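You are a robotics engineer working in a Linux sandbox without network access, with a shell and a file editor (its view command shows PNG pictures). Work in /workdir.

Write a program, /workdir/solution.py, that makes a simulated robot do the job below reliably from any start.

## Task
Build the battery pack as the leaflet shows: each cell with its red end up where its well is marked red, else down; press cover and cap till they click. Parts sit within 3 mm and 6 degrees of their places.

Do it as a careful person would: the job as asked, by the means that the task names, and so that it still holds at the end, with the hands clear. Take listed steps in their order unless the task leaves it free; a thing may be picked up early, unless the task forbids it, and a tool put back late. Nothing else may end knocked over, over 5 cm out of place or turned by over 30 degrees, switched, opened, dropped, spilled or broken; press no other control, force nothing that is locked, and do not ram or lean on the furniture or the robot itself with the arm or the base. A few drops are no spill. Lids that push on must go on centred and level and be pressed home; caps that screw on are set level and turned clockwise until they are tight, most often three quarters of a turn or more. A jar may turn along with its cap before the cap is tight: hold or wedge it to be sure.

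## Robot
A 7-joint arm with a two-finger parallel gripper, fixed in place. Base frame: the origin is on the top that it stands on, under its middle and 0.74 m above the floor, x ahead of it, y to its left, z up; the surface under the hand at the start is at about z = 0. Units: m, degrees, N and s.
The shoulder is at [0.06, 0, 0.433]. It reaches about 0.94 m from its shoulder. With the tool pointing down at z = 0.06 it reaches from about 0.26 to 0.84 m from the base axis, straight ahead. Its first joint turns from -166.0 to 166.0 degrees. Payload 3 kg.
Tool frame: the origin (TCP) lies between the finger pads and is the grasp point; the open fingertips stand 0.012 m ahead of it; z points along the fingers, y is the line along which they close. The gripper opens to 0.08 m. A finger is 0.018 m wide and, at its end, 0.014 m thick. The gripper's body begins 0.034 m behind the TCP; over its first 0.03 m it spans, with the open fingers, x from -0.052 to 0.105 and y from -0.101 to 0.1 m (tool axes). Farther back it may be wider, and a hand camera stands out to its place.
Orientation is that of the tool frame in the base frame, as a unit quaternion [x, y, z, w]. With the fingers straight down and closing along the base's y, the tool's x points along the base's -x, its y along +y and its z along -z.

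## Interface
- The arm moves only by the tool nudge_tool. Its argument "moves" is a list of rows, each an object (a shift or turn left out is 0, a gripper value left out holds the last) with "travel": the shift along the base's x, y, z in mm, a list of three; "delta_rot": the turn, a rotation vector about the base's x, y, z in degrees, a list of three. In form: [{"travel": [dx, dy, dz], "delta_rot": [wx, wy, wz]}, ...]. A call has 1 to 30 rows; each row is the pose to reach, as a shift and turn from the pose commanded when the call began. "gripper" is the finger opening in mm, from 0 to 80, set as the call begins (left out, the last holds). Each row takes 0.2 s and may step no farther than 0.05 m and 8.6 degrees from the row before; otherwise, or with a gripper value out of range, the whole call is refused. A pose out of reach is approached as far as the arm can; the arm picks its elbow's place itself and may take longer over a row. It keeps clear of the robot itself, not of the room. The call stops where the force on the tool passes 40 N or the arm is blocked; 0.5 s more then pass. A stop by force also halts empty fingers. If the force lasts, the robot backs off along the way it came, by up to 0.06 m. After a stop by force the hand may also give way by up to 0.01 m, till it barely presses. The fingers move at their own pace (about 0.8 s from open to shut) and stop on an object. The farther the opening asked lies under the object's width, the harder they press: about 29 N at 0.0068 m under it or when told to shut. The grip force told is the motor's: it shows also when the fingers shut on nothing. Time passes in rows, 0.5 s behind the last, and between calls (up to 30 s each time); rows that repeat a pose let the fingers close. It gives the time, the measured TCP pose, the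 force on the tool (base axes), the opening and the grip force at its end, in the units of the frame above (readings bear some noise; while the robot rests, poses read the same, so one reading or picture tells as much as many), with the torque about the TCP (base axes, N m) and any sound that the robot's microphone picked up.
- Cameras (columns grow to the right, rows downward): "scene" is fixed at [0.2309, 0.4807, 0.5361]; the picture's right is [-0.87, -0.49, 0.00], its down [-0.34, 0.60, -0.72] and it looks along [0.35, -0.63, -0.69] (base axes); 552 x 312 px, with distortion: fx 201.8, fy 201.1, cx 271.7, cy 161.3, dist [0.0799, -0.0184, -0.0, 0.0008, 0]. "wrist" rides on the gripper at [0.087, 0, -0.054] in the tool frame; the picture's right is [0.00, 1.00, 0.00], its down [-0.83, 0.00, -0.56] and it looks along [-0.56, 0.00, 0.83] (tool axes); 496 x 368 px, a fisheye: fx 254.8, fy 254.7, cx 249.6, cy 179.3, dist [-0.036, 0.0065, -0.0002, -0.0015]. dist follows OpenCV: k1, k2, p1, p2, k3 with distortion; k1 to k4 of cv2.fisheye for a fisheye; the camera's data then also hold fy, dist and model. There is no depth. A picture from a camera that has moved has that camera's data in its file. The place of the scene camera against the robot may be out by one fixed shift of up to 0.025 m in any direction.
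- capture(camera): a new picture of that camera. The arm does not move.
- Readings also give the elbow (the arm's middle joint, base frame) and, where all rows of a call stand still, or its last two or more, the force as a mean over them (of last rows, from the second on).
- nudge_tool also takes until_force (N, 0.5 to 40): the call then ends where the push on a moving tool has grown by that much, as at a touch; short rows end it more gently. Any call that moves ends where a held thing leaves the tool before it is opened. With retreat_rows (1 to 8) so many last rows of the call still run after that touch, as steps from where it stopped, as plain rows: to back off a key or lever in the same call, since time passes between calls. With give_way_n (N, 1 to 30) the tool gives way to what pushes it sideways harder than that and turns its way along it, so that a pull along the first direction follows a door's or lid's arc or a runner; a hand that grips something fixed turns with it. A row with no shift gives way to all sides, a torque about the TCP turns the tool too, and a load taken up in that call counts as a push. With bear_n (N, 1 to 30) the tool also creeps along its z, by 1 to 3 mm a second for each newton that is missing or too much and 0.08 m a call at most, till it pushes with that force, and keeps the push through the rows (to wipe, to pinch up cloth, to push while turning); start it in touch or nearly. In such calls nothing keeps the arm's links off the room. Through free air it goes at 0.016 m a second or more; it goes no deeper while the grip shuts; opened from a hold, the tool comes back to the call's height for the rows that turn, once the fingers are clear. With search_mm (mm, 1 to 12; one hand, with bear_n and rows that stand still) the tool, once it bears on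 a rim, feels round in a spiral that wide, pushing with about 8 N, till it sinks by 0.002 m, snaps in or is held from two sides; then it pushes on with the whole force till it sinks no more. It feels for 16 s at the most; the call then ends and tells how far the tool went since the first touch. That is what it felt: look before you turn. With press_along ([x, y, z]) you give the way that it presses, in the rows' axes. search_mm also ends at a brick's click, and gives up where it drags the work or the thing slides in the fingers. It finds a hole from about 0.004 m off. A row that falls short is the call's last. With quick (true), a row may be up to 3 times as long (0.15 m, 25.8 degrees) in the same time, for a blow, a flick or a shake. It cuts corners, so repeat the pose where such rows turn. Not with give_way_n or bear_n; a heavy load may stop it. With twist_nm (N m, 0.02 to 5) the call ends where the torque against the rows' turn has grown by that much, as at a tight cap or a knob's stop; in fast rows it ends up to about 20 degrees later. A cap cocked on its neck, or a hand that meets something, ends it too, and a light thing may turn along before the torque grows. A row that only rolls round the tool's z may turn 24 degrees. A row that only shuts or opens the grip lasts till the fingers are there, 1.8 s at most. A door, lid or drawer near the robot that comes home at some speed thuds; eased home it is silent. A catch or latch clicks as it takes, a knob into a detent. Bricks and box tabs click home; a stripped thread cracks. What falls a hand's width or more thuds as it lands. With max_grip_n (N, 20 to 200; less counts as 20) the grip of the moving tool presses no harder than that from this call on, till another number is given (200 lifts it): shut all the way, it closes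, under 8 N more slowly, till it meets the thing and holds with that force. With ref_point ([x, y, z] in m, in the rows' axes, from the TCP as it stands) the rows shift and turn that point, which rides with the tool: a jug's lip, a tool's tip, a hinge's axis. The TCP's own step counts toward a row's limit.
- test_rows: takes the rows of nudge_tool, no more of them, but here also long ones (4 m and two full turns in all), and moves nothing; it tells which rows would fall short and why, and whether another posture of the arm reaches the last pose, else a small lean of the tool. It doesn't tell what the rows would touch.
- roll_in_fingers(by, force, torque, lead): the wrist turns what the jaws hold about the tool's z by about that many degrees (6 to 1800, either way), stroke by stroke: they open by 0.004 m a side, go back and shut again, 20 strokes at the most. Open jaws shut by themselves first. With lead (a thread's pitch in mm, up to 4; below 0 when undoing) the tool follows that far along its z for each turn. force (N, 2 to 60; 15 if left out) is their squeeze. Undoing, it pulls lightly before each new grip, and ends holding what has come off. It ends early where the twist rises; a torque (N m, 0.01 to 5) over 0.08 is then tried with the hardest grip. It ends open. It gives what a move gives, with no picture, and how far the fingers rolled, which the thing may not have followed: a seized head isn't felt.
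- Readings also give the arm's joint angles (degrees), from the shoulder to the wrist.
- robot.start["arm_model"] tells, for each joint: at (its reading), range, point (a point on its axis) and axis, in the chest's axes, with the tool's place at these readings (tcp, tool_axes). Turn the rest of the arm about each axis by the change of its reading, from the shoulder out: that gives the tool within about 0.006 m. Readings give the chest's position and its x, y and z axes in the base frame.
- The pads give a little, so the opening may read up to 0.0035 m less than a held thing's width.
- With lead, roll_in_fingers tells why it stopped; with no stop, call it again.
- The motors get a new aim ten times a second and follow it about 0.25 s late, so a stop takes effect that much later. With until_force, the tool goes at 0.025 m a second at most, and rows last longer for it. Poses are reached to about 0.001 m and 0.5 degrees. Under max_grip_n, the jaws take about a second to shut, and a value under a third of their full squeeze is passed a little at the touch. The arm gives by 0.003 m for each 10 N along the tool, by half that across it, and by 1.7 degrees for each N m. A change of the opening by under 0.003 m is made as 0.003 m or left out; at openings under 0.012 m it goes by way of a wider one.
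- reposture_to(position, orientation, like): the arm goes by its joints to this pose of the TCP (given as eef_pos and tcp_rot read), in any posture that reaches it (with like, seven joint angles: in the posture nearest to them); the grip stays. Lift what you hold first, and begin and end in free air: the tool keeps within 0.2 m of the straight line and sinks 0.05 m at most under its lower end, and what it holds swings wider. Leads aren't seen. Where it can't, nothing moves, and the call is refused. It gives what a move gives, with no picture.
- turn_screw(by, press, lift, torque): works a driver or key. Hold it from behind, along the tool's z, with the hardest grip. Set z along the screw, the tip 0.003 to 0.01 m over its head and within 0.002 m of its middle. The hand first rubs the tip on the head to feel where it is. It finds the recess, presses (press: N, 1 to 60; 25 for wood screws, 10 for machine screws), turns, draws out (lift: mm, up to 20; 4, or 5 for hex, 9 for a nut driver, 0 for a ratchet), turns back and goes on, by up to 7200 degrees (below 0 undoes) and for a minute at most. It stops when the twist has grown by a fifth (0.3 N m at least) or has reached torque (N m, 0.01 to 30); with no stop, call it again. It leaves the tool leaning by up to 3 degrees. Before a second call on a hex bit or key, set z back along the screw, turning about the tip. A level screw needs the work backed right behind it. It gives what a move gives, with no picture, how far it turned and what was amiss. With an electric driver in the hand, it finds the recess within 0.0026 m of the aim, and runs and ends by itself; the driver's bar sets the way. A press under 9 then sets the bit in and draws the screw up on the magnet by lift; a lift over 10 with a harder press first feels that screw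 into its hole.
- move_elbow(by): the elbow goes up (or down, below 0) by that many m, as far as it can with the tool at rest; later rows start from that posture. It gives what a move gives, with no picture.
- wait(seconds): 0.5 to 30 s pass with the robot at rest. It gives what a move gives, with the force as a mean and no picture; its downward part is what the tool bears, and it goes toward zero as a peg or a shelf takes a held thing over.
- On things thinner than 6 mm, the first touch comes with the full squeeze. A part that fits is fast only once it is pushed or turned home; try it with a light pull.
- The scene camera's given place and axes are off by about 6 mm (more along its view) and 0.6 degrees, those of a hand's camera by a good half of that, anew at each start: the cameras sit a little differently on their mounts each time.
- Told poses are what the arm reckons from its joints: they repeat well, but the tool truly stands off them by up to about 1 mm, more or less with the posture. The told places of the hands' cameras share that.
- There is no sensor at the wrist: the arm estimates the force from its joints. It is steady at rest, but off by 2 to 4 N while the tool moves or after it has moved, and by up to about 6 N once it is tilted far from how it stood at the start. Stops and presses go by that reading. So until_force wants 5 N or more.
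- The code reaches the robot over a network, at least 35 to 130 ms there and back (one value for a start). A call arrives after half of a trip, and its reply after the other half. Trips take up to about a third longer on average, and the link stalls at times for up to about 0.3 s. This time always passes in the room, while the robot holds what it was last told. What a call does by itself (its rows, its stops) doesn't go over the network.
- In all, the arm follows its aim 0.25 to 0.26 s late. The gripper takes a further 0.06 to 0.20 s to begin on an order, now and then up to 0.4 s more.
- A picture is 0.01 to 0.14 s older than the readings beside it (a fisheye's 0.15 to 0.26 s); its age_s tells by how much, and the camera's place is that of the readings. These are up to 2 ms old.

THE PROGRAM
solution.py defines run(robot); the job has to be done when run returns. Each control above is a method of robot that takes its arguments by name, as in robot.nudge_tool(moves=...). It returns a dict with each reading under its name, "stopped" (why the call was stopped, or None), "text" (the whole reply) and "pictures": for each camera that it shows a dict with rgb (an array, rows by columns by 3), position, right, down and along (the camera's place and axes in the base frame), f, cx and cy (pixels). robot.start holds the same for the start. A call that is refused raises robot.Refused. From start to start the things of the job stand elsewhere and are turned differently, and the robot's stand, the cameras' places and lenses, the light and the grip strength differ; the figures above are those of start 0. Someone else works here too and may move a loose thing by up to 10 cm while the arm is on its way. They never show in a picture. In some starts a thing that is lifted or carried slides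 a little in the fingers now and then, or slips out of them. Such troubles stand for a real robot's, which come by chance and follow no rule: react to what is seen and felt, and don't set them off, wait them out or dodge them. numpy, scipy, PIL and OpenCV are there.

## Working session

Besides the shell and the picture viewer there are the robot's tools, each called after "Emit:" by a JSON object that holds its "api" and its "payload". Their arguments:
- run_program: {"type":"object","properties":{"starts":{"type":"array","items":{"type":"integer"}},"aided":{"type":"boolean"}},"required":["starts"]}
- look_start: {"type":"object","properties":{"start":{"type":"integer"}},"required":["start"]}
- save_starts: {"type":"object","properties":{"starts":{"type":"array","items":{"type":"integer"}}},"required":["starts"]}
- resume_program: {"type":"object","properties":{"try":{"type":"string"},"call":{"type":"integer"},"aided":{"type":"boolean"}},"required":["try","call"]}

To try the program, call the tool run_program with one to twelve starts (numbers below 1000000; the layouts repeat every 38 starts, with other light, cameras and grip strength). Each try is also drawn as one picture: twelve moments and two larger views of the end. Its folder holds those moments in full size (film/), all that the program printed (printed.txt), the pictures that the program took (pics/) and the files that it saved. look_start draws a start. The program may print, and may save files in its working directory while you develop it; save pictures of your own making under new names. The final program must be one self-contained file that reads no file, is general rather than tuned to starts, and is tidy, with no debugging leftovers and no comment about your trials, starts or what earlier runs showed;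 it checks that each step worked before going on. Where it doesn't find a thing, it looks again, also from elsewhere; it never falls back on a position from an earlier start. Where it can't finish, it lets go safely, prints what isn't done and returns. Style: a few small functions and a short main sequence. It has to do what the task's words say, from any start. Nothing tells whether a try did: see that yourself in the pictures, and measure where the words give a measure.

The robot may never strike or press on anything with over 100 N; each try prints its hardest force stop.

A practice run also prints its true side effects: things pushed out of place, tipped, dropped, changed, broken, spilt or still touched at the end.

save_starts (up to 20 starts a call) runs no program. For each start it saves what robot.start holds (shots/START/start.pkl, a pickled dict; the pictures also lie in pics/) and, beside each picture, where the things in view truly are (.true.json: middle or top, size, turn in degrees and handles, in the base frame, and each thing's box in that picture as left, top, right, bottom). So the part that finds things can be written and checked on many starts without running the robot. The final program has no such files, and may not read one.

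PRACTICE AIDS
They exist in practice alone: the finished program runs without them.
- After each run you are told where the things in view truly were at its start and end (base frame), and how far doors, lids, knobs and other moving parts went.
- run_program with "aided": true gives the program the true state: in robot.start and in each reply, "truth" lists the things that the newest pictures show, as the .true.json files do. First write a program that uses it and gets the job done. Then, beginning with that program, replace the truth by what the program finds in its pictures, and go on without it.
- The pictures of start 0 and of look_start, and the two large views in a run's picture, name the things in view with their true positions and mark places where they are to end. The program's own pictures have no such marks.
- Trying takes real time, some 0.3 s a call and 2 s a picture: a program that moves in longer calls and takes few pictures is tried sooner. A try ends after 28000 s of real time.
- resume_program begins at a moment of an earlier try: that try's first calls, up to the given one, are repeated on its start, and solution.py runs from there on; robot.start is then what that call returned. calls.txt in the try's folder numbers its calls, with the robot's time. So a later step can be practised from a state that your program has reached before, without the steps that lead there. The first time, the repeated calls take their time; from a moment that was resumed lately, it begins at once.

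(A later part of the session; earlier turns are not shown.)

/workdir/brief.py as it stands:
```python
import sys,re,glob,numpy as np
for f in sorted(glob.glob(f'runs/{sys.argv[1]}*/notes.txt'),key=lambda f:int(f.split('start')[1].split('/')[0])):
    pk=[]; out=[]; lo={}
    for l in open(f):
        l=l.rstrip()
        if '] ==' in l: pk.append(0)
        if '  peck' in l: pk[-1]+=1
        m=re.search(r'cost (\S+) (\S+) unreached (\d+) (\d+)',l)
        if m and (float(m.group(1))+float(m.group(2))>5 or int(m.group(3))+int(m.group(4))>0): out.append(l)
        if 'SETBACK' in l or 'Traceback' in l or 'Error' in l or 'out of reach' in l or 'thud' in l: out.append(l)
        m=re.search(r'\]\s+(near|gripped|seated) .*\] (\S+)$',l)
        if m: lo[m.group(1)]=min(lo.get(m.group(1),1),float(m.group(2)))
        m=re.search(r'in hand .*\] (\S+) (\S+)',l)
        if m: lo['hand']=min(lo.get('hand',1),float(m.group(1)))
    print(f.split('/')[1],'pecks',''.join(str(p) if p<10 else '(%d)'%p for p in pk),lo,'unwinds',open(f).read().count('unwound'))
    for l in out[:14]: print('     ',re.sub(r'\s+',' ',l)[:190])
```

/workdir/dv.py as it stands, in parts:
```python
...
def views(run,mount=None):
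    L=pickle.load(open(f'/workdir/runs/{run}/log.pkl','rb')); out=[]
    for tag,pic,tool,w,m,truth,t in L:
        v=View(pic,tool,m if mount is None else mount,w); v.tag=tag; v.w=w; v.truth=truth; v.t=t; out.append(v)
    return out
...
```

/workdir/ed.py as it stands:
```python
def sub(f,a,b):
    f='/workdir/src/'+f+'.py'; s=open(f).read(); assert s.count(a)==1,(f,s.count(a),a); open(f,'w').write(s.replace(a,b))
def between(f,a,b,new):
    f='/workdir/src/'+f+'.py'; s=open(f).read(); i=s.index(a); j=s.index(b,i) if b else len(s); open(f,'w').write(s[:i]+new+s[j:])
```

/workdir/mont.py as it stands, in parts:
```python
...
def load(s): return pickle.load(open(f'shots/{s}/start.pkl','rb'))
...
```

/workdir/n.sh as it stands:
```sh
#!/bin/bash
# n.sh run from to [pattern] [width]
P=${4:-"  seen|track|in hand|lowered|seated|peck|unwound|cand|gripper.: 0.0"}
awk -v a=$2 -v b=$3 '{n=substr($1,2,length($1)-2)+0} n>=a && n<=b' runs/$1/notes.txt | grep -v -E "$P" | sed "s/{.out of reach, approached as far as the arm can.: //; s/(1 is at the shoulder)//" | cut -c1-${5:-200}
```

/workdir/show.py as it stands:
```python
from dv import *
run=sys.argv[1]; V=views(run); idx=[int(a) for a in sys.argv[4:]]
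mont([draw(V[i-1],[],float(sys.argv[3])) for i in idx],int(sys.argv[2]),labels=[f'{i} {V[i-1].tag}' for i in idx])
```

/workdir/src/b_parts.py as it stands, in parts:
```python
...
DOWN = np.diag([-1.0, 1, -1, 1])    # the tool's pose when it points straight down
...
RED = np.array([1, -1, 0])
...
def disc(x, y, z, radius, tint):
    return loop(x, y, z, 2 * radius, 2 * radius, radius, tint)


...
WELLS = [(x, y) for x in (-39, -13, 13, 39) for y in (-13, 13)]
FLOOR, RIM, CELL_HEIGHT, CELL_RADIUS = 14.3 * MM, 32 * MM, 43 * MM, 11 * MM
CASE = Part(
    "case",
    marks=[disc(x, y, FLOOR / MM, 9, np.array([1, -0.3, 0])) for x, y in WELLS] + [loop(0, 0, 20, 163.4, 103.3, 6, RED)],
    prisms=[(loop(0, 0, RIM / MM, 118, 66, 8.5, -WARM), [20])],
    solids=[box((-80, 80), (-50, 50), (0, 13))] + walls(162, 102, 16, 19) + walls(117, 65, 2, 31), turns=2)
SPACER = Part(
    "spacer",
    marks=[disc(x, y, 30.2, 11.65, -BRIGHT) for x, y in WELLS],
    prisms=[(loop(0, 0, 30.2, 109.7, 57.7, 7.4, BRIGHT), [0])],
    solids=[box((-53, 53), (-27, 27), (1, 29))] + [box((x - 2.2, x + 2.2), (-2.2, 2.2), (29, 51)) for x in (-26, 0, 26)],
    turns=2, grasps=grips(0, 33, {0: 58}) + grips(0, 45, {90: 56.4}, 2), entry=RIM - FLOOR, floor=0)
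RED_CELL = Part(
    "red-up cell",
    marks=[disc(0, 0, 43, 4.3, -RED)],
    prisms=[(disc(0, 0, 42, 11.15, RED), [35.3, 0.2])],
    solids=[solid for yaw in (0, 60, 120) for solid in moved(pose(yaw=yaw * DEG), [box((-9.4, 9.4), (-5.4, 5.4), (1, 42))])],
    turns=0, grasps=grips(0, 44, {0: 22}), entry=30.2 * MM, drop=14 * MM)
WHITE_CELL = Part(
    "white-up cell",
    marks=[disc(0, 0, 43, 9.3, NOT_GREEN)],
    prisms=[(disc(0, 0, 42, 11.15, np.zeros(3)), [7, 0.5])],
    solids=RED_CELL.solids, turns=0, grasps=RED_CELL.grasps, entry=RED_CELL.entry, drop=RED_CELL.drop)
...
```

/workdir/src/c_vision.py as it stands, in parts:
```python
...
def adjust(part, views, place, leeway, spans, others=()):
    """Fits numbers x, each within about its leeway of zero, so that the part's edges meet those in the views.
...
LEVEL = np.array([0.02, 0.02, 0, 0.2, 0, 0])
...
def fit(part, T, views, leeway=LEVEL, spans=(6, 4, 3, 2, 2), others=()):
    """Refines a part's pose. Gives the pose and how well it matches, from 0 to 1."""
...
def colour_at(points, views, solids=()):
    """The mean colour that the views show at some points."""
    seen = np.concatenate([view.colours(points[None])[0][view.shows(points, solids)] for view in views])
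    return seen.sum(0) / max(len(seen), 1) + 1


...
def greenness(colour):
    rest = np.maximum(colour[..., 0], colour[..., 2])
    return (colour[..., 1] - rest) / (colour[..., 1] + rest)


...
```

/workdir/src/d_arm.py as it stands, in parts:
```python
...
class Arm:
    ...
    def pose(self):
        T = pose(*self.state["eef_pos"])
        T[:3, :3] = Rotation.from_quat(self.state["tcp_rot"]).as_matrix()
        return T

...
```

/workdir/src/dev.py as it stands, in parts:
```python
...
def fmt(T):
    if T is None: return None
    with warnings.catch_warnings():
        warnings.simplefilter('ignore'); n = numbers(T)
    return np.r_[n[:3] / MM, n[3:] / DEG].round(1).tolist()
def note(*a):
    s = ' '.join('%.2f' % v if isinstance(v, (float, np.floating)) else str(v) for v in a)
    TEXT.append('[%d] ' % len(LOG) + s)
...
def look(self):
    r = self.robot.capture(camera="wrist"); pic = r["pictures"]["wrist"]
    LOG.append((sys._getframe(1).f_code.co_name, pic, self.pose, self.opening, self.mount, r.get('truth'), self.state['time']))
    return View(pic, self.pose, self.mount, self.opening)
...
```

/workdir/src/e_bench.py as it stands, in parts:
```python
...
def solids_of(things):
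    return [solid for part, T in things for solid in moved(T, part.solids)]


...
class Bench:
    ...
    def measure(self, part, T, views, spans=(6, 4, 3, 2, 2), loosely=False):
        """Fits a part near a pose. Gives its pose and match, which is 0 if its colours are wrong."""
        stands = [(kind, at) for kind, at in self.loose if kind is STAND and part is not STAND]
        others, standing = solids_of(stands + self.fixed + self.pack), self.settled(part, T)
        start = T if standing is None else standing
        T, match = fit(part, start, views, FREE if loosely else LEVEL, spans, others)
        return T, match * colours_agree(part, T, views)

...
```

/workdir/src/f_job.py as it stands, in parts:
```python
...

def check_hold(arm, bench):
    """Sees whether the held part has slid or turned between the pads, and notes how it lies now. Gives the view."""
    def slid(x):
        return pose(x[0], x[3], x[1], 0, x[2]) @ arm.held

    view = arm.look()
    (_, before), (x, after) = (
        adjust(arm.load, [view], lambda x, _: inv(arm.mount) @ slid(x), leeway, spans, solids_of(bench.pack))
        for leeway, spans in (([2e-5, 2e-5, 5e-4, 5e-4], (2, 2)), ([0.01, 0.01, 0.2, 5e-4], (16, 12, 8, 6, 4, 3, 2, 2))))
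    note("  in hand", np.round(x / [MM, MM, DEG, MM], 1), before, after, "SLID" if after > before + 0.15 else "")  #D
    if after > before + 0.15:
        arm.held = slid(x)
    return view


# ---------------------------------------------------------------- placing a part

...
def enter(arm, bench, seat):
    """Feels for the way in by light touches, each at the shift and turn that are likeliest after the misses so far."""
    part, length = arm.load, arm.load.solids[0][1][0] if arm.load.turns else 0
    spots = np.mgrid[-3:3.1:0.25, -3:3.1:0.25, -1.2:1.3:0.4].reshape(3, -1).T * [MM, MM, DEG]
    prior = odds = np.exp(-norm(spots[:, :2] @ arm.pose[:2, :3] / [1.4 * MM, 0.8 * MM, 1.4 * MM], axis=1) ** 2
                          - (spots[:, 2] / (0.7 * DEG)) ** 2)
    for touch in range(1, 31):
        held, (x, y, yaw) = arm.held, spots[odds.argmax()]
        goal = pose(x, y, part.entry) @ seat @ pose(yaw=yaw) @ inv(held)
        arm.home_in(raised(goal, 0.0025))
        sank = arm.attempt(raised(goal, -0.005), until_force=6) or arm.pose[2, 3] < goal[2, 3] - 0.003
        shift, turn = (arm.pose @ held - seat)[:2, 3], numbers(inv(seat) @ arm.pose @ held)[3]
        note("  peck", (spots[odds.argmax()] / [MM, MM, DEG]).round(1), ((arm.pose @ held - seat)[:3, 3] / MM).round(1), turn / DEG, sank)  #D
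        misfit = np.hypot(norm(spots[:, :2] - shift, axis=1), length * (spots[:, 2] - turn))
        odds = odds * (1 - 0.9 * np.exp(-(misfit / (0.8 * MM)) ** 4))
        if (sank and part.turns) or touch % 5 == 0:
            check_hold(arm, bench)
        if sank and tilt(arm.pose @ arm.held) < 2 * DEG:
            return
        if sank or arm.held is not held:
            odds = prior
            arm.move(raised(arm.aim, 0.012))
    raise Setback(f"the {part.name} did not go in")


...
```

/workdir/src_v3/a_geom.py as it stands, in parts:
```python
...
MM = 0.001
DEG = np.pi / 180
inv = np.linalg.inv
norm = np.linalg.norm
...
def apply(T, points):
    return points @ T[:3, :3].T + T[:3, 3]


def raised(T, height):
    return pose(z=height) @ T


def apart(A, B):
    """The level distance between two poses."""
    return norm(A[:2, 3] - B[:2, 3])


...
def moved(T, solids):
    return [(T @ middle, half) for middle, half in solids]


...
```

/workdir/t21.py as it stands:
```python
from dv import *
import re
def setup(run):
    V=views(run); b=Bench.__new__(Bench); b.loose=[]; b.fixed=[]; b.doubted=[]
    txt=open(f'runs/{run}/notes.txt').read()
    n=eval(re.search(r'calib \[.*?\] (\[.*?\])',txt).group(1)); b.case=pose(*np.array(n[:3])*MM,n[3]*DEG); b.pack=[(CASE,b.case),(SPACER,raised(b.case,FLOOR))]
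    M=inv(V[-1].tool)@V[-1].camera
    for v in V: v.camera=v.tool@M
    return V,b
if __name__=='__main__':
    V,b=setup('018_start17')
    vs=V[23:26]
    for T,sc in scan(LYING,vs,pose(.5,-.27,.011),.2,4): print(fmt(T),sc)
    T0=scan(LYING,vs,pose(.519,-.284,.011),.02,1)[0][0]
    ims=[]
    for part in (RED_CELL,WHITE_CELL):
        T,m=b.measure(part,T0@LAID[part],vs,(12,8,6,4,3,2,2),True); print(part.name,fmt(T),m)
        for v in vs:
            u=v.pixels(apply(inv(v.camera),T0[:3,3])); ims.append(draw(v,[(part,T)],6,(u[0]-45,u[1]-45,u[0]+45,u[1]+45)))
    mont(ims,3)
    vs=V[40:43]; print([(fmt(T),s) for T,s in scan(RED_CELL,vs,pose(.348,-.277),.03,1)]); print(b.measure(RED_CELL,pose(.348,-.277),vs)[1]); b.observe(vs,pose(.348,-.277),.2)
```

```bash
cd /workdir; ./n.sh 031_start7 62 90 "zzzz" 170 | head -90; grep -i -A14 "end" runs/031_start7/printed.txt | head -30; ls runs/031_start7
```

```text
[62]   in hand [-0.4  0.2 -0.   0.1] 0.84 0.91 
[62]    mv t=401 {'until_force': 6} err [ 0.3 -0.1  1.6] TOUCH  F [-1.0, 0.5, 1.6] w 17.30 39.70
[62]   lowered [-0.1, 0.2, 0.6, -0.1, -0.1, -0.2]
[63]   seated [0.1, 0.1, 1.1, -0.2, 0.1, -0.0] 0.95
[63]   track spacer [0.3, -1.1, 14.3, -0.0] 0.89
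[63] == cover [0.0, 0.0, 17.7]
[63]   unwinding [-2.1, -6.5, -12.7, 151.8, -3.0, 34.9, -42.8]
[63]   unwound [-14.1, -6.5, -0.3, 151.8, -0.6, 34.8, -44.7]
[63]   plan cover [244.1, -274.0, 0.0, 50.7, 0.0, 0.0] grasp [26.0, 0.0, 68.0, 180.0, 15.0, 0.0] cost 1.30 1.70 unreached 0 0 twists [123. -14.]
[64]   seen cover [243.8, -273.6, -0.0, 51.1, 0.0, -0.0] 0.74
[65]   near [243.2, -273.8, 0.0, 51.2, 0.0, 0.0] 0.71
[65]    mv t=422 {'gripper': 0.0} err [ 0.1  0.2 -0.4]   F [-1.0, 0.2, 0.0] w 29.40 39.40
[66]   gripped [-0.5, 0.5, 0.3, -0.1, -0.1, 0.0] 0.67
[67]   in hand [ 0.4 -0.2  0.1  0.3] 0.57 0.62 
[67]   track spacer [0.4, -1.1, 14.3, -0.0] 0.61
[67]    mv t=438 {'until_force': 6} err [ 0.1 -0.4  4.5] TOUCH  F [-0.2, 0.1, -1.3] w 29.40 40.40
[67]   peck [0. 0. 0.] [ 0.  -0.3 12. ] 0.01 False
[67]    mv t=440 {'until_force': 6} err [0.7 0.3 4.6] TOUCH  F [-0.3, 0.2, 0.8] w 29.40 39.80
[67]   peck [0.5 0.5 0. ] [ 1.1  0.8 12.1] 0.12 False
[67]    mv t=442 {'until_force': 6} err [-0.   0.1  4.6] TOUCH  F [-1.3, 1.5, 1.5] w 29.40 39.90
[67]   peck [0.  0.5 0. ] [-0.1  0.6 12.1] 0.12 False
[67]    mv t=445 {'until_force': 6} err [ 0.2 -0.5  4.5] TOUCH  F [-0.4, 1.8, 2.8] w 29.40 39.70
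[67]   peck [-0.8 -0.8  0. ] [-0.6 -1.2 12. ] 0.12 False
[67]    mv t=447 {'until_force': 6} err [ 0.3 -0.1  4.6] TOUCH  F [-1.2, 0.9, 1.4] w 29.40 39.80
[67]   peck [-1.  -0.2  0. ] [-0.7 -0.3 12.1] 0.02 False
[68]   in hand [ 0.4 -0.2  0.2  0.3] 0.54 0.71 SLID
[68]    mv t=450 {'until_force': 6} err [-0.3  0.   4.9] TOUCH  F [-0.3, 1.2, 2.6] w 29.40 40.10
[68]   peck [0. 0. 0.] [ 0.1 -0.2 12.5] -0.37 False
[68]    mv t=452 {'until_force': 6} err [-0.1  0.3  5. ] TOUCH  F [0.0, 1.4, 2.3] w 29.40 40.50
[68]   peck [0.5 0.8 0. ] [ 0.5  0.9 12.5] 0.15 False
[68]    mv t=454 {'until_force': 6} err [-0.4 -0.1  5. ] TOUCH  F [-0.4, 1.2, 1.5] w 29.40 40.00
[68]   peck [-0.8 -0.5  0. ] [-1.  -0.6 12.6] 0.14 False
[68]    mv t=456 {'until_force': 6} err [0.1 0.4 4.8] TOUCH  F [-0.6, -0.1, 1.5] w 29.40 39.80
[68]   peck [-0.2  0.2  0.4] [ 0.1  0.5 12.4] 0.14 False
[68]    mv t=458 {'until_force': 6} err [0.1 0.3 4.9] TOUCH  F [-0.9, 1.2, 2.3] w 29.40 40.30
[68]   peck [ 0.  -0.5  0.4] [ 0.4 -0.3 12.5] 0.14 False
[69]   in hand [ 0.1 -0.   0.1  0. ] 0.69 0.66 
[69]    mv t=460 {'until_force': 6} err [ 0.5 -0.1  5.2] TOUCH  F [-1.0, 0.4, 2.8] w 29.40 39.90
[69]   peck [-0.2 -1.   0. ] [-0.3 -0.8 12.7] 0.06 False
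[69]    mv t=462 {'until_force': 6} err [ 0.2 -0.2  4.9] TOUCH  F [-0.8, 1.6, -1.0] w 29.40 40.20
[69]   peck [-0.8  0.2  0. ] [-0.7  0.1 12.4] -0.00 False
[69]    mv t=464 {'until_force': 6} err [-0.  -0.2  4.8] TOUCH  F [-0.9, 0.4, 1.4] w 29.40 39.20
[69]   peck [1.2 0.2 0. ] [ 1.2 -0.1 12.3] 0.02 False
[69]    mv t=466 {'until_force': 6} err [ 0.2 -0.4  4.9] TOUCH  F [-0.3, 0.5, 1.0] w 29.40 39.60
[69]   peck [ 1.2  0.8 -0.4] [ 1.4  0.1 12.3] -0.49 False
[69]    mv t=468 {'until_force': 6} err [-0.2 -0.   5.3] TOUCH  F [-0.7, 0.9, 1.9] w 29.40 39.40
[69]   peck [-0.2  0.   0.8] [-0.7  0.3 12.8] 0.81 False
[70]   in hand [-0.  -0.   0.2  0. ] 0.72 0.71 
[70]    mv t=471 {'until_force': 6} err [-0.3 -0.5  5.2] TOUCH  F [-0.6, 0.4, 1.8] w 29.40 39.80
[70]   peck [1.2 1.2 0. ] [ 0.7  0.9 12.7] 0.37 False
[70]    mv t=473 {'until_force': 6} err [-0.2  0.3  4.9] TOUCH  F [-1.5, 1.4, 3.0] w 29.40 40.20
[70]   peck [-1.  -1.5  0. ] [-0.7 -1.  12.6] -0.11 False
[70]    mv t=475 {'until_force': 6} err [ 0.2 -0.2  4.9] TOUCH  F [-0.3, 1.9, 1.5] w 29.40 39.60
[70]   peck [ 0.5  0.8 -0.8] [ 0.5  0.5 12.3] -0.61 False
[70]    mv t=477 {'until_force': 6} err [0.1 0.1 4.9] TOUCH  F [-1.0, 0.3, 2.0] w 29.40 39.60
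[70]   peck [ 1.2  1.2 -0.4] [ 1.3  1.2 12.3] -0.50 False
[70]    mv t=479 {'until_force': 6} err [0.1 0.5 5. ] TOUCH  F [-0.9, 0.9, 2.1] w 29.40 40.00
[70]   peck [-0.8 -0.2 -0.8] [-0.8  0.2 12.4] -0.61 False
[71]   in hand [-0.1  0.   0.2  0. ] 0.71 0.72 
[71]    mv t=481 {'until_force': 6} err [ 0.1 -0.7  4.8] TOUCH  F [-0.9, 0.9, -0.5] w 29.40 39.70
[71]   peck [ 0.  -0.2  0.8] [ 0.4 -1.  12.4] 0.50 False
[71]    mv t=483 {'until_force': 6} err [-0.3 -0.2  4.8] TOUCH  F [-0.6, 1.8, 1.3] w 29.40 40.00
[71]   peck [-1.5 -1.5  0. ] [-1.6 -2.  12.3] 0.06 False
[71]    mv t=485 {'until_force': 6} err [ 0.  -0.   4.9] TOUCH  F [-2.2, 0.9, 2.8] w 29.40 40.20
[71]   peck [0.2 0.  0.8] [ 0.5 -0.1 12.5] 0.60 False
[71]    mv t=487 {'until_force': 6} err [0.  0.5 4.8] TOUCH  F [-0.5, 1.5, 0.8] w 29.40 39.80
[71]   peck [-0.2  1.  -0.4] [-0.1  1.4 12.3] -0.37 False
[71]    mv t=490 {'until_force': 6} err [-0.3  0.1  5.1] TOUCH  F [0.7, 0.8, 1.0] w 29.40 40.00
[71]   peck [-1.8 -1.   0. ] [-2.1 -0.4 12.7] 0.09 False
[72]   in hand [-0.1 -0.   0.6  0. ] 0.68 0.67 
[72]    mv t=492 {'until_force': 6} err [0.2 0.5 4.8] TOUCH  F [-1.4, 0.6, 1.7] w 29.40 40.60
[72]   peck [1.5 0.8 0.4] [ 1.9  1.2 12.3] 0.51 False
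[72]    mv t=494 {'until_force': 6} err [0.1 0.2 5. ] TOUCH  F [-1.1, 0.9, 1.8] w 29.40 40.00
[72]   peck [-0.2 -0.8 -0.8] [ 0.  -0.6 12.5] -0.74 False
[72]    mv t=496 {'until_force': 6} err [-0.7 -0.4  4.8] TOUCH  F [-0.9, 1.3, 2.1] w 29.40 39.80
[72]   peck [-1.5 -1.  -0.4] [-2.5 -1.6 12.2] -0.51 False
[72]    mv t=498 {'until_force': 6} err [-0.3 -0.4  4.7] TOUCH  F [-1.4, 0.7, 1.9] w 29.40 39.90
[72]   peck [-1.5 -1.  -0.4] [-2.1 -1.6 12.1] -0.51 False
[72]    mv t=500 {'until_force': 6} err [ 0.2 -0.5  5. ] TOUCH  F [-1.5, 1.6, 3.2] w 29.40 39.80
[72]   peck [-1.2 -0.8 -0.8] [-1.  -1.4 12.5] -0.85 False
[73]   in hand [-0.1 -0.1  0.   0.1] 0.78 0.76 
[73] SETBACK the cover did not go in [290.6, -60.5, 111.8, -135.9, -14.8, -179.9]
[74]   in hand [-0.1 -0.1 -0.   0.1] 0.65 0.64 
[74]    mv t=512 {'until_force': 6} err [-0.2 -0.  12.5] TOUCH  F [-1.9, 1.0, 1.3] w 29.40 39.70
[75]   seen cover [444.6, 108.3, 0.0, -120.5, -0.0, -0.0] 0.78
[78]   seen cell stand [153.3, -122.2, -0.0, 14.9, 0.0, 0.0] 0.98
[78]   seen cell stand [261.5, 100.0, -0.0, 38.9, 0.0, 0.0] 0.60
[78] == cover [0.0, 0.0, 17.7]
[78]   unwinding [92.4, 23.1, -103.5, 149.9, 35.4, 41.5, -71.0]
[78]   unwound [-11.3, -6.5, -3.5, 151.9, -0.6, 34.7, -44.5]
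calls.txt
film
film.png
log.pkl
notes.txt
pics
printed.txt
solution.py
```

```bash
cd /workdir; cat > t36.py <<'EOF'
from t22 import *
V=views('031_start7')
for i in (66,67,68,69,70,71,72,73,83,84,85,86):
    v=V[i-1]
    print(i,v.tag,fmt(v.tool@DOWN),[(t['name'][:6],t['centre'],t['yaw'],t.get('tilt')) for t in v.truth if any(k in t['name'] for k in ('cover','spacer','case'))])
EOF
python t36.py; ./n.sh 031_start7 78 90 "mv t" 170; python show.py 031_start7 2 1.6 67 70 84 85
```

```text
66 pick [259.6, -253.3, 67.6, -129.0, 14.9, -0.0] [('cell s', [0.31, -0.042, 0.04], 45.0, 0), ('batter', [0.243, -0.273, 0.036], 51.0, 0), ('batter', [0.308, -0.044, 0.021], -135.0, 0)]
67 check_hold [291.4, -59.7, 183.6, 44.4, 14.7, 0.1] [('cell s', [0.31, -0.042, 0.04], 45.0, 0), ('batter', [0.309, -0.042, 0.152], -135.0, 0), ('batter', [0.308, -0.044, 0.021], -135.0, 0)]
68 check_hold [290.7, -59.9, 111.7, 45.0, 14.9, -0.0] [('cell s', [0.31, -0.043, 0.04], 45.0, 0), ('batter', [0.308, -0.042, 0.08], -135.0, 0), ('batter', [0.308, -0.044, 0.021], -135.0, 0)]
69 check_hold [292.1, -59.8, 111.7, 45.0, 14.6, -0.2] [('cell s', [0.31, -0.044, 0.039], 45.0, 0), ('batter', [0.31, -0.042, 0.08], -135.0, 0), ('batter', [0.308, -0.044, 0.021], -135.0, 0)]
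70 check_hold [291.7, -59.8, 112.1, 45.8, 14.7, 0.4] [('cell s', [0.31, -0.044, 0.04], 45.0, 0), ('batter', [0.309, -0.042, 0.08], -134.0, 0), ('batter', [0.309, -0.045, 0.021], -135.0, 0)]
71 check_hold [291.0, -59.0, 111.8, 44.3, 14.9, -0.0] [('cell s', [0.31, -0.043, 0.039], 45.0, 0), ('batter', [0.309, -0.041, 0.08], -136.0, 0), ('batter', [0.309, -0.045, 0.021], -135.0, 0)]
72 check_hold [289.8, -60.4, 111.9, 45.1, 14.4, 0.3] [('cell s', [0.31, -0.043, 0.039], 45.0, 0), ('batter', [0.307, -0.042, 0.081], -135.0, 1), ('batter', [0.309, -0.045, 0.021], -135.0, 0)]
73 check_hold [290.6, -60.5, 111.8, 44.1, 14.8, -0.1] [('cell s', [0.311, -0.044, 0.04], 44.0, 1), ('batter', [0.309, -0.043, 0.08], -136.0, 0), ('batter', [0.309, -0.045, 0.021], -135.0, 0)]
83 check_hold [291.3, -59.3, 112.8, -45.0, 15.5, 0.1] [('cell s', [0.31, -0.043, 0.039], 45.0, 0), ('batter', [0.31, -0.04, 0.08], -135.0, 0), ('batter', [0.309, -0.045, 0.021], -135.0, 0)]
84 check_hold [292.4, -61.2, 112.1, -44.6, 15.3, -0.3] [('cell s', [0.311, -0.043, 0.04], 45.0, 0), ('batter', [0.31, -0.042, 0.08], -135.0, 0), ('batter', [0.309, -0.045, 0.021], -135.0, 0)]
85 check_hold [293.3, -61.7, 107.3, -44.7, 15.3, -0.3] [('cell s', [0.311, -0.043, 0.04], 45.0, 0), ('batter', [0.311, -0.043, 0.075], -135.0, 0), ('batter', [0.309, -0.045, 0.021], -135.0, 0)]
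86 insert [293.0, -61.9, 144.0, -44.8, 15.6, -0.1] [('cell s', [0.311, -0.043, 0.039], 45.0, 0), ('batter', [0.311, -0.043, 0.068], -135.0, 0), ('batter', [0.31, -0.045, 0.021], -135.0, 0)]
[78]   seen cell stand [153.3, -122.2, -0.0, 14.9, 0.0, 0.0] 0.98
[78]   seen cell stand [261.5, 100.0, -0.0, 38.9, 0.0, 0.0] 0.60
[78] == cover [0.0, 0.0, 17.7]
[78]   unwinding [92.4, 23.1, -103.5, 149.9, 35.4, 41.5, -71.0]
[78]   unwound [-11.3, -6.5, -3.5, 151.9, -0.6, 34.7, -44.5]
[78]   plan cover [444.6, 108.3, 0.0, -120.5, -0.0, -0.0] grasp [26.0, 0.0, 68.0, 90.0, 15.0, 0.0] cost 1.06 1.03 unreached 0 0 twists [89. 76.]
[79]   seen cover [444.7, 108.6, 0.0, -120.4, 0.0, 0.0] 0.78
[80]   near [445.2, 108.0, 0.0, -120.7, 0.0, -0.0] 0.68
[81]   gripped [-0.3, 0.4, -0.3, -0.1, 0.3, 0.2] 0.67
[82]   in hand [ 0.3 -0.3  0.1  0. ] 0.74 0.74 
[82]   track spacer [0.4, -1.0, 14.3, -0.0] 0.33
[82]   peck [0. 0. 0.] [-0.  -0.6 11.9] 0.14 False
[82]   peck [-0.2  0.5  0. ] [-0.2  0.4 11.9] 0.14 False
[82]   peck [0.8 0.  0. ] [ 0.8 -0.5 12.5] -0.11 False
[82]   peck [ 0.5  0.2 -0.4] [ 0.8 -0.4 12.4] -0.62 False
[82]   peck [-1.  1.  0.] [-0.7  1.2 12.7] -0.06 False
[83]   in hand [ 0.4 -0.5 -0.1 -0.1] 0.62 0.65 
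[83]   peck [-0.8  0.  -0.4] [-1.   0.  12.3] -0.15 False
[83]   peck [0.5 0.2 0.4] [ 0.3  0.5 12.4] 0.37 False
[83]   peck [ 0.   0.2 -0.8] [ 0.4  1.  12.2] -0.61 False
[83]   peck [-0.2  0.  -0.8] [-0.1 -0.1 12. ] -1.13 False
[83]   peck [ 0.8 -1.2  0.4] [ 0.1 -1.  11.8] 0.40 False
[84]   in hand [ 0.5 -0.6 -0.3  0. ] 0.62 0.62 
[84]   peck [ 1.2 -1.2  0. ] [ 1.  -1.6  7. ] 0.29 True
[85]   in hand [ 0.6 -0.6 -0.3  0. ] 0.64 0.63 
[85]   lowered [0.8, 2.1, 1.5, 0.3, -0.2, 0.1]
[86]   seated [0.7, 1.9, 0.5, 0.1, 0.1, -0.2] 0.80
[86]   track spacer [0.4, -1.1, 14.3, -0.0] 0.00
[86] == cap [26.0, 0.0, 60.5]
[86]   unwinding [86.7, 35.3, -97.9, 148.3, 49.6, 49.3, -80.2]
[86]   unwound [-14.0, -6.5, -1.0, 152.0, -0.1, 34.5, -45.0]
[86]   plan cap [611.0, 53.3, -0.0, -119.4, 0.0, 0.0] grasp [0.0, 0.0, 17.0, 90.0, 15.0, 0.0] cost 1.03 1.05 unreached 0 0 twists [80. 75.]
[87]   seen cap [611.1, 53.0, -0.0, 60.8, 0.0, 0.0] 0.98
[88]   near [611.3, 52.7, 0.0, -119.9, 0.0, 0.0] 0.93
[89]   gripped [0.0, 0.5, 0.2, -0.3, 0.2, -0.0] 0.96
[90]   in hand [ 0.2 -0.1  0.4 -0. ] 1.00 0.98 
[90]   track cover [0.7, 1.2, 32.0, 0.0] 0.41
[90]   peck [0. 0. 0.] [0.4 0.5 6.5] 0.03 True
```

View /workdir/v/m.png

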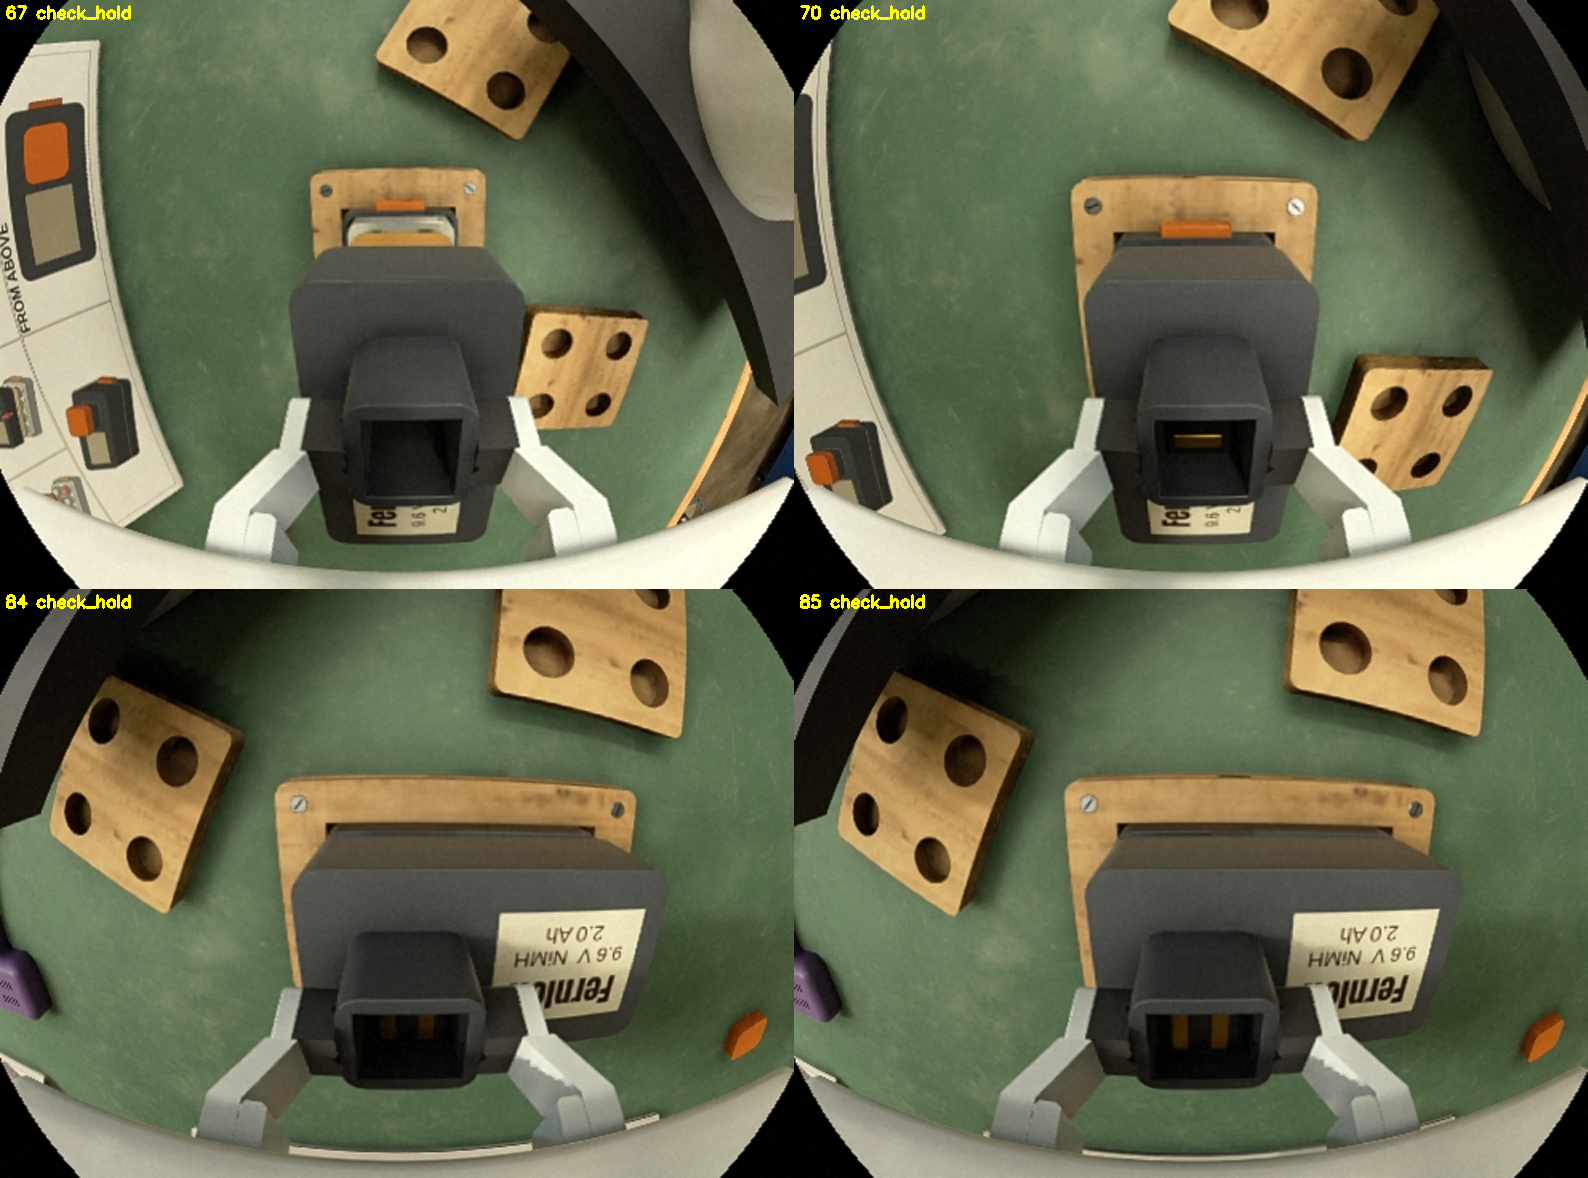

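```bash
cd /workdir; cat > t37.py <<'EOF'
import re,glob,numpy as np,collections
R=collections.defaultdict(list)
for f in sorted(glob.glob('runs/02[2367]*/notes.txt')+glob.glob('runs/031*/notes.txt')):
    n=0
    for l in open(f):
        m=re.match(r'\[\d+\] == (.*?) \[',l)
        if m: part=m.group(1); n=0
        m=re.match(r'\[\d+\]   peck \[(.*?)\] \[(.*?)\] (\S+) (\w+)',l)
        if m:
            n+=1
            if m.group(4)=='True':
                s=np.array(m.group(2).split(),float); R[part].append((n,np.hypot(*s[:2]),float(m.group(3)),f.split('/')[1]))
for p,r in R.items():
    print(p,len(r),sorted(collections.Counter(x[0] for x in r).items()))
    print('    ',[(x[0],round(x[1],1),x[2],x[3]) for x in r if x[0]>4])
EOF
python t37.py
```

```text
spacer 15 [(1, 12), (2, 1), (3, 1), (5, 1)]
     [(5, np.float64(0.4), -0.04, '031_start7')]
red-up cell 51 [(1, 47), (2, 2), (3, 2)]
     []
white-up cell 34 [(1, 32), (2, 1), (7, 1)]
     [(7, np.float64(0.7), 0.09, '031_start3')]
link board 7 [(1, 7)]
     []
cover 6 [(1, 3), (2, 1), (6, 1), (11, 1)]
     [(6, np.float64(1.2), -0.04, '031_start3'), (11, np.float64(1.9), 0.29, '031_start7')]
cap 6 [(1, 6)]
     []
```

```bash
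cd /workdir; for r in 020 021 022 023; do python brief.py $r 2>/dev/null | grep pecks | cut -c1-50; done; grep peck runs/023_start7/notes.txt | tail -42 | cut -c1-120
```

```text
020_start9 pecks 111211111111 {'near': 0.68, 'grip
020_start11 pecks 111111111111 {'near': 0.71, 'gri
020_start12 pecks 1111112101141 {'near': 0.79, 'gr
020_start13 pecks 111011111111000000000000000 {'ne
021_start13 pecks 11111010011000000 {'near': 0.69,
021_start14 pecks 0211111111151 {'near': 0.02, 'gr
021_start15 pecks 11111111111001 {'near': 0.09, 'g
021_start16 pecks 111111111111 {'near': 0.76, 'gri
021_start17 pecks 111111111111 {'near': 0.64, 'gri
021_start18 pecks 11111216112100000000000000 {'nea
021_start19 pecks 111131111121 {'near': 0.77, 'gri
021_start20 pecks 211111111113100000000000000 {'ne
021_start21 pecks 211111111116(26)(13)(30)3(22)(16
021_start22 pecks 111111111111 {'near': 0.74, 'gri
022_start18 pecks 1111111212(10)1 {'near': 0.74, '
022_start21 pecks 611111111111 {'near': 0.51, 'gri
022_start23 pecks 111111111121 {'near': 0.63, 'gri
022_start24 pecks 111111111131 {'near': 0.74, 'gri
022_start25 pecks 111111111111 {'near': 0.66, 'gri
022_start26 pecks 111111111111 {'near': 0.65, 'gri
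022_start27 pecks 11101111111101 {'near': 0.73, 'g
022_start28 pecks 03111121111203 {'near': 0.71, 'g
022_start29 pecks 111111111111 {'near': 0.7, 'grip
022_start30 pecks 111111111111 {'near': 0.74, 'gri
023_start0 pecks 111111111121 {'near': 0.72, 'grip
023_start2 pecks 111111111113 {'near': 0.72, 'grip
023_start6 pecks 1000000000000000000 {'near': 0.85
023_start7 pecks 0401151311110(30)(14)3 {'near': 0
023_start8 pecks 11111111000000000000000 {'near': 
023_start31 pecks 111111111111 {'near': 0.7, 'grip
023_start32 pecks 11111001110000000000000 {'near':
023_start33 pecks 1111411110111 {'near': 0.07, 'gr
023_start34 pecks 1101111111131 {'near': 0.0, 'gri
023_start35 pecks 111111111131 {'near': 0.72, 'gri
023_start36 pecks 0111111111111 {'near': 0.04, 'gr
023_start37 pecks 111111111131 {'near': 0.68, 'gri
[81]   peck [-1.25 -0.75] [-1.8 -0.4 12.1] False
[81]   peck [-0.25  0.75] [-0.7  0.4 12.1] False
[81]   peck [-1.25 -1.  ] [-1.2 -0.5 11.9] False
[81]   peck [1.25 0.25] [ 1.5 -0.4 11.8] False
[81]   peck [1.5  0.75] [ 1.6  0.9 12.3] False
[82]   peck [0. 0.] [-0.2  0.2 12.7] False
[82]   peck [0.75 0.5 ] [ 0.8  0.3 12.8] False
[82]   peck [-0.5  -0.75] [ 0.2 -0.2 12.7] False
[82]   peck [-0.75 -0.75] [-0.8 -0.6 12.6] False
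[82]   peck [0.25 1.  ] [-0.   0.3 12.5] False
[83]   peck [0.5  1.25] [ 1.2  1.7 12.8] False
[83]   peck [0.25 1.25] [ 0.2  1.4 12.7] False
[83]   peck [ 0. -1.] [-0.2 -0.4 12.8] False
[83]   peck [ 0.   -1.25] [ 0.6 -1.6 12.6] False
[83]   peck [-0.75 -1.5 ] [-0.8 -1.6 12.7] False
[84]   peck [-1.25  0.  ] [-0.7 -0.1 12.6] False
[84]   peck [1.5  0.75] [ 1.3  0.1 12.2] False
[84]   peck [-1.75 -1.  ] [-2.1 -0.9 12.2] False
[84]   peck [1.5 1. ] [ 1.4  1.8 12.5] False
[84]   peck [-0.75  1.  ] [-0.3  0.5 12.7] False
[85]   peck [-1.5  0. ] [-1.9  0.2 12.3] False
[85]   peck [ 0.75 -0.75] [ 1.1 -0.3 12.6] False
[85]   peck [0.75 1.  ] [ 0.7  0.4 12.5] False
[85]   peck [1.75 1.  ] [ 1.1  1.  12.3] False
[85]   peck [ 0. -1.] [-0.4 -1.2 12.4] False
[95]   peck [0. 0.] [ 0.3 -0.1 12. ] False
[95]   peck [-0.75 -0.5 ] [-1.4 -0.2 11.9] False
[95]   peck [-0.5  -0.75] [-0.7 -1.2 11.9] False
[95]   peck [0.5  0.75] [ 0.8  1.2 12. ] False
[95]   peck [-0.5   0.25] [-0.2  0.2 12. ] False
[96]   peck [1.   0.25] [ 1.3 -0.1 11. ] False
[96]   peck [-0.5 -0.5] [-0.5 -1.1 11.8] False
[96]   peck [0. 1.] [-0.4  0.8 11.7] False
[96]   peck [0.75 0.5 ] [ 1.1  0.4 11.6] False
[96]   peck [ 0.5 -1. ] [-0.1 -1.2 11.7] False
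[97]   peck [-0.75 -0.25] [-0.6 -0.4 11.7] False
[97]   peck [-1.5  -1.25] [-1.4 -0.7 11.6] False
[97]   peck [1.75 1.25] [ 0.9  1.6 12. ] False
[97]   peck [ 0.75 -0.75] [ 0.2 -0.4  7.3] True
[103]   peck [0. 0.] [ 0.7 -0.2 11.2] False
[103]   peck [-0.25  0.  ] [-0.2 -0.4 10.9] False
[103]   peck [0.25 0.75] [-0.1  0.9  6.2] True
```

```bash
cd /workdir; cat > t38.py <<'EOF'
import numpy as np
from numpy.linalg import norm
rng=np.random.default_rng(0); DEG=np.pi/180
spots=np.mgrid[-3:3.1:0.25,-3:3.1:0.25,-1.2:1.3:0.4].reshape(3,-1).T*[1,1,DEG]
def sim(prior,true,cap,L=56,keep=.9,rad=.8):
    odds=prior.copy()
    for n in range(1,41):
        s=spots[odds.argmax()]+rng.normal(0,[.4,.4,.2*DEG])
        d=s-true
        if abs(d[0])+27*abs(d[2])<cap and abs(d[1])+L*abs(d[2])<cap: return n
        mis=np.hypot(norm(spots[:,:2]-s[:2],axis=1),L*(spots[:,2]-s[2]))
        odds=odds*(1-keep*np.exp(-(mis/rad)**4))
    return 41
r2=lambda a,b,c:(spots[:,0]/a)**2+(spots[:,1]/b)**2+(spots[:,2]/(c*DEG))**2
P={'now':np.exp(-r2(1.4,.8,.7)),'t2':(1+r2(1.4,1,.7))**-2.,'t2y':(1+r2(1.4,1,1e3))**-2.*np.exp(-(spots[:,2]/(.5*DEG))**2),'t1.5y':(1+r2(1.4,1,1e3))**-1.5*np.exp(-(spots[:,2]/(.6*DEG))**2),'g':np.exp(-r2(1.6,1.3,.6))}
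for cap in (.7,1.):
  for name,p in P.items():
    out=[]
    for r in (.5,1,1.5,2,2.5):
        N=[sim(p,np.r_[r*np.cos(a),r*np.sin(a),rng.normal(0,.3*DEG)],cap) for a in rng.uniform(0,7,150)]
        out.append('%4.1f/%3d%%'%(np.mean(N),100*np.mean(np.array(N)>30)))
    print(cap,name.ljust(6),*out)
EOF
python t38.py
```

```text
0.7 now     3.6/  0% 10.1/  8% 17.5/ 18% 31.2/ 62% 38.5/ 89%
0.7 t2      4.6/  2%  8.4/  6% 14.7/ 10% 27.4/ 46% 36.3/ 80%
0.7 t2y     5.1/  4%  8.0/  6% 12.9/ 10% 24.0/ 34% 31.9/ 57%
0.7 t1.5y   4.4/  2%  9.7/  8% 14.5/ 13% 22.2/ 27% 30.9/ 56%
0.7 g       5.6/  4%  8.4/  7% 13.4/  9% 21.5/ 24% 33.4/ 68%
1.0 now     1.7/  0%  2.8/  0%  8.2/  3% 18.9/ 25% 29.7/ 53%
1.0 t2      1.5/  0%  3.0/  0%  6.7/  0% 13.7/ 10% 27.9/ 50%
1.0 t2y     1.6/  0%  2.8/  0%  7.0/  0% 12.6/  1% 21.5/ 19%
1.0 t1.5y   1.5/  0%  2.9/  0%  6.3/  0% 13.4/  5% 21.9/ 24%
1.0 g       1.6/  0%  2.6/  0%  5.4/  0% 12.0/  4% 23.0/ 28%
```

```bash
cd /workdir; python - <<'EOF'
from ed import *
between('f_job','def check_hold(','# ---------------------------------------------------------------- placing','''def check_hold(arm, bench):
    """Sees whether the held part has slid or turned between the pads, and notes how it lies now. Gives the view."""
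    def refit(leeway, spans, doubt):
        x, match = adjust(arm.load, [view], lambda x, _: inv(arm.mount) @ pose(*x) @ arm.held, leeway, spans, pack)
        note("  in hand", fmt(pose(*x)), match) if doubt else 0  #D
        return match - doubt, pose(*x) @ arm.held if doubt else arm.held

    view, pack, wide = arm.look(), solids_of(bench.pack), (16, 12, 8, 6, 4, 3, 2, 2)
    held = arm.held  #D
    _, arm.held = max(refit([2e-5, 5e-4, 2e-5, 0, 5e-4], (2, 2), 0), refit([0.01, 5e-4, 0.01, 0, 0.2], wide, 0.15),
                      refit([0.01, 5e-4, 0.01, 0.02, 0.2, 0.05], wide, 0.25), key=lambda found: found[0])
    note("  SLID", fmt(arm.held @ inv(held)), _) if held is not arm.held else 0  #D
    return view


''')
sub('f_job','''    prior = odds = np.exp(-norm(spots[:, :2] @ arm.pose[:2, :3] / [1.4 * MM, 0.8 * MM, 1.4 * MM], axis=1) ** 2
                          - (spots[:, 2] / (0.7 * DEG)) ** 2)
    for touch in range(1, 31):''','''    off = norm(spots[:, :2] @ arm.pose[:2, :3] / [1.4 * MM, MM, 1.4 * MM], axis=1)     # the pads centre the part
    prior = odds = np.exp(-(spots[:, 2] / (0.5 * DEG)) ** 2) / (1 + off ** 2) ** 2
    for touch in range(1, 41):''')
EOF
cat > t39.py <<'EOF'
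from t22 import *
import glob,dv
dv.QUIET=True
rows=[]
for run in sorted(glob.glob('runs/02[1-9]*')+glob.glob('runs/03*')):
    run=run.split('/')[1]
    try: V,b=setup(run)
    except Exception as e: continue
    txt=open(f'runs/{run}/notes.txt').read()
    idx=[i for i,v in enumerate(V) if v.tag=='look_around']
    n=0
    for i in idx[::3]:
        vs=V[i:i+3]
        if len(vs)<3 or vs[2].tag!='look_around' or not vs[0].truth: continue
        if apart(vs[1].tool,b.case)>.2: continue
        tr={}
        for v in vs:
            for t in v.truth: tr[t['name']]=t
        sp=[t for t in tr.values() if 'spacer' in t['name']]
        if not sp or abs(sp[0]['centre'][2]-.04)>.002 or norm(np.array(sp[0]['centre'][:2])-b.case[:2,3])>.006: continue
        if any(('board' in t['name'] or 'cover' in t['name']) and norm(np.array(t['centre'][:2])-b.case[:2,3])<.03 for t in tr.values()): continue
        n+=1
        if n>4: break
        S,m=fit(SPACER,raised(b.case,FLOOR),vs,LEVEL/10,(3,2,2)); b.pack=[(CASE,b.case),(SPACER,S)]
        cells=[t for t in tr.values() if 'cell' in t['name'] and 'spacer' not in t['name'] and 'stand' not in t['name']]
        for w in WELLS:
            T=S@pose(w[0]*MM,w[1]*MM)
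            occ=[t for t in cells if norm(np.array(t['centre'][:2])-T[:2,3])<.005 and abs(t['centre'][2]-.036)<.003]
            near=[t for t in cells if norm(np.array(t['centre'][:2])-T[:2,3])<.03 and abs(t['centre'][2]-.036)>=.003]
            out=[]
            for part in (RED_CELL,WHITE_CELL):
                T2,m=b.measure(part,T,vs,(3,2,2)); 
                side=np.concatenate([disc(0,0,z,11.2,RED)[:,0] for z in (32,33.5)]); 
                g=greenness(colour_at(apply(T,side),vs,moved(T,part.solids)+solids_of(b.pack)))
                out+= [m,apart(T2,T)/MM]
            rows.append((run,i+1,w,occ[0]['name'] if occ else 'empty'+('*' if near else ''),*out,g))
pickle.dump(rows,open('wells.pkl','wb'))
import collections
G=collections.defaultdict(list)
for r in rows: G['empty' if r[3]=='empty' else 'empty*' if r[3]=='empty*' else 'occ'].append(r)
for k,rs in G.items():
    m=np.array([max(r[4]*(r[5]<1.5),r[6]*(r[7]<1.5)) for r in rs]); g=np.array([r[8] for r in rs])
    print(k,len(rs),'match',np.percentile(m,[0,2,10,50,90,98,100]).round(2),'green',np.percentile(g,[0,2,10,50,90,98,100]).round(2))
print(set(r[3] for r in rows))
EOF
time python t39.py
```

```text
empty 470 match [0.   0.   0.   0.22 0.82 0.89 0.98] green [-0.34 -0.29 -0.18 -0.04 -0.    0.13  0.19]
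occ 34 match [0.6  0.62 0.67 0.78 0.86 0.91 0.95] green [-0.25 -0.24 -0.18 -0.12  0.01  0.03  0.03]
{'battery cell', 'empty'}
real	0m25.698s
user	0m22.819s
sys	0m2.734s
```

```bash
cd /workdir; sed -i "s/tr\[t\['name'\]\]=t/tr[t['name'],tuple(t['centre'])]=t/" t39.py; python t39.py; python - <<'EOF'
import pickle
rows=pickle.load(open('/workdir/wells.pkl','rb'))
E=[r for r in rows if r[3].startswith('empty')]; O=[r for r in rows if not r[3].startswith('empty')]
f=lambda r:max(r[4]*(r[5]<1.5),r[6]*(r[7]<1.5))
for r in sorted(E,key=f)[-12:]: print(r[:4],*['%.2f'%x for x in r[4:]])
for r in sorted(O,key=f)[:10]: print(r[:4],*['%.2f'%x for x in r[4:]])
EOF
```

```text
empty 288 match [0.   0.   0.   0.19 0.24 0.27 0.32] green [-0.34 -0.26 -0.15 -0.03 -0.01 -0.01 -0.  ]
occ 216 match [0.   0.53 0.63 0.77 0.87 0.94 0.98] green [-0.34 -0.31 -0.21 -0.07  0.06  0.14  0.19]
{'battery cell', 'empty'}
('031_start13', 19, (-13, -13), 'empty') 0.00 1.69 0.25 1.02 -0.03
('023_start6', 25, (13, 13), 'empty') 0.00 0.39 0.26 0.16 -0.04
('027_start6', 35, (-13, -13), 'empty') 0.00 0.46 0.26 0.33 -0.03
('027_start32', 34, (-13, 13), 'empty') 0.00 0.82 0.26 0.86 -0.18
('031_start6', 51, (39, 13), 'empty') 0.00 0.48 0.26 0.49 -0.12
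('027_start7', 66, (-13, -13), 'empty') 0.00 1.51 0.27 0.54 -0.02
('027_start20', 54, (39, 13), 'empty') 0.00 0.25 0.27 0.42 -0.10
('027_start8', 24, (13, 13), 'empty') 0.00 0.42 0.27 0.35 -0.01
('022_start27', 27, (-13, 13), 'empty') 0.00 0.22 0.29 0.14 -0.08
('023_start34', 23, (39, 13), 'empty') 0.00 0.25 0.30 0.88 -0.01
('031_start13', 19, (13, -13), 'empty') 0.00 0.50 0.30 0.63 -0.03
('027_start8', 24, (39, 13), 'empty') 0.00 0.84 0.32 0.90 -0.01
('027_start7', 33, (39, -13), 'battery cell') 0.85 1.56 0.00 1.36 0.06
('027_start8', 35, (-39, 13), 'battery cell') 0.89 2.08 0.00 3.60 0.01
('027_start3', 50, (13, 13), 'battery cell') 0.25 0.30 0.00 0.16 -0.11
('027_start3', 50, (39, 13), 'battery cell') 0.00 2.22 0.42 0.42 0.12
('031_start32', 85, (13, -13), 'battery cell') 0.00 1.40 0.52 0.38 0.09
('027_start3', 56, (39, 13), 'battery cell') 0.00 0.13 0.56 0.23 0.01
('031_start8', 90, (-39, -13), 'battery cell') 0.00 0.96 0.56 0.51 -0.01
('031_start6', 51, (-39, -13), 'battery cell') 0.00 0.88 0.56 1.05 0.07
('031_start32', 85, (-13, 13), 'battery cell') 0.00 1.17 0.57 0.41 -0.03
('031_start8', 66, (-13, 13), 'battery cell') 0.00 0.92 0.58 0.44 -0.34
```

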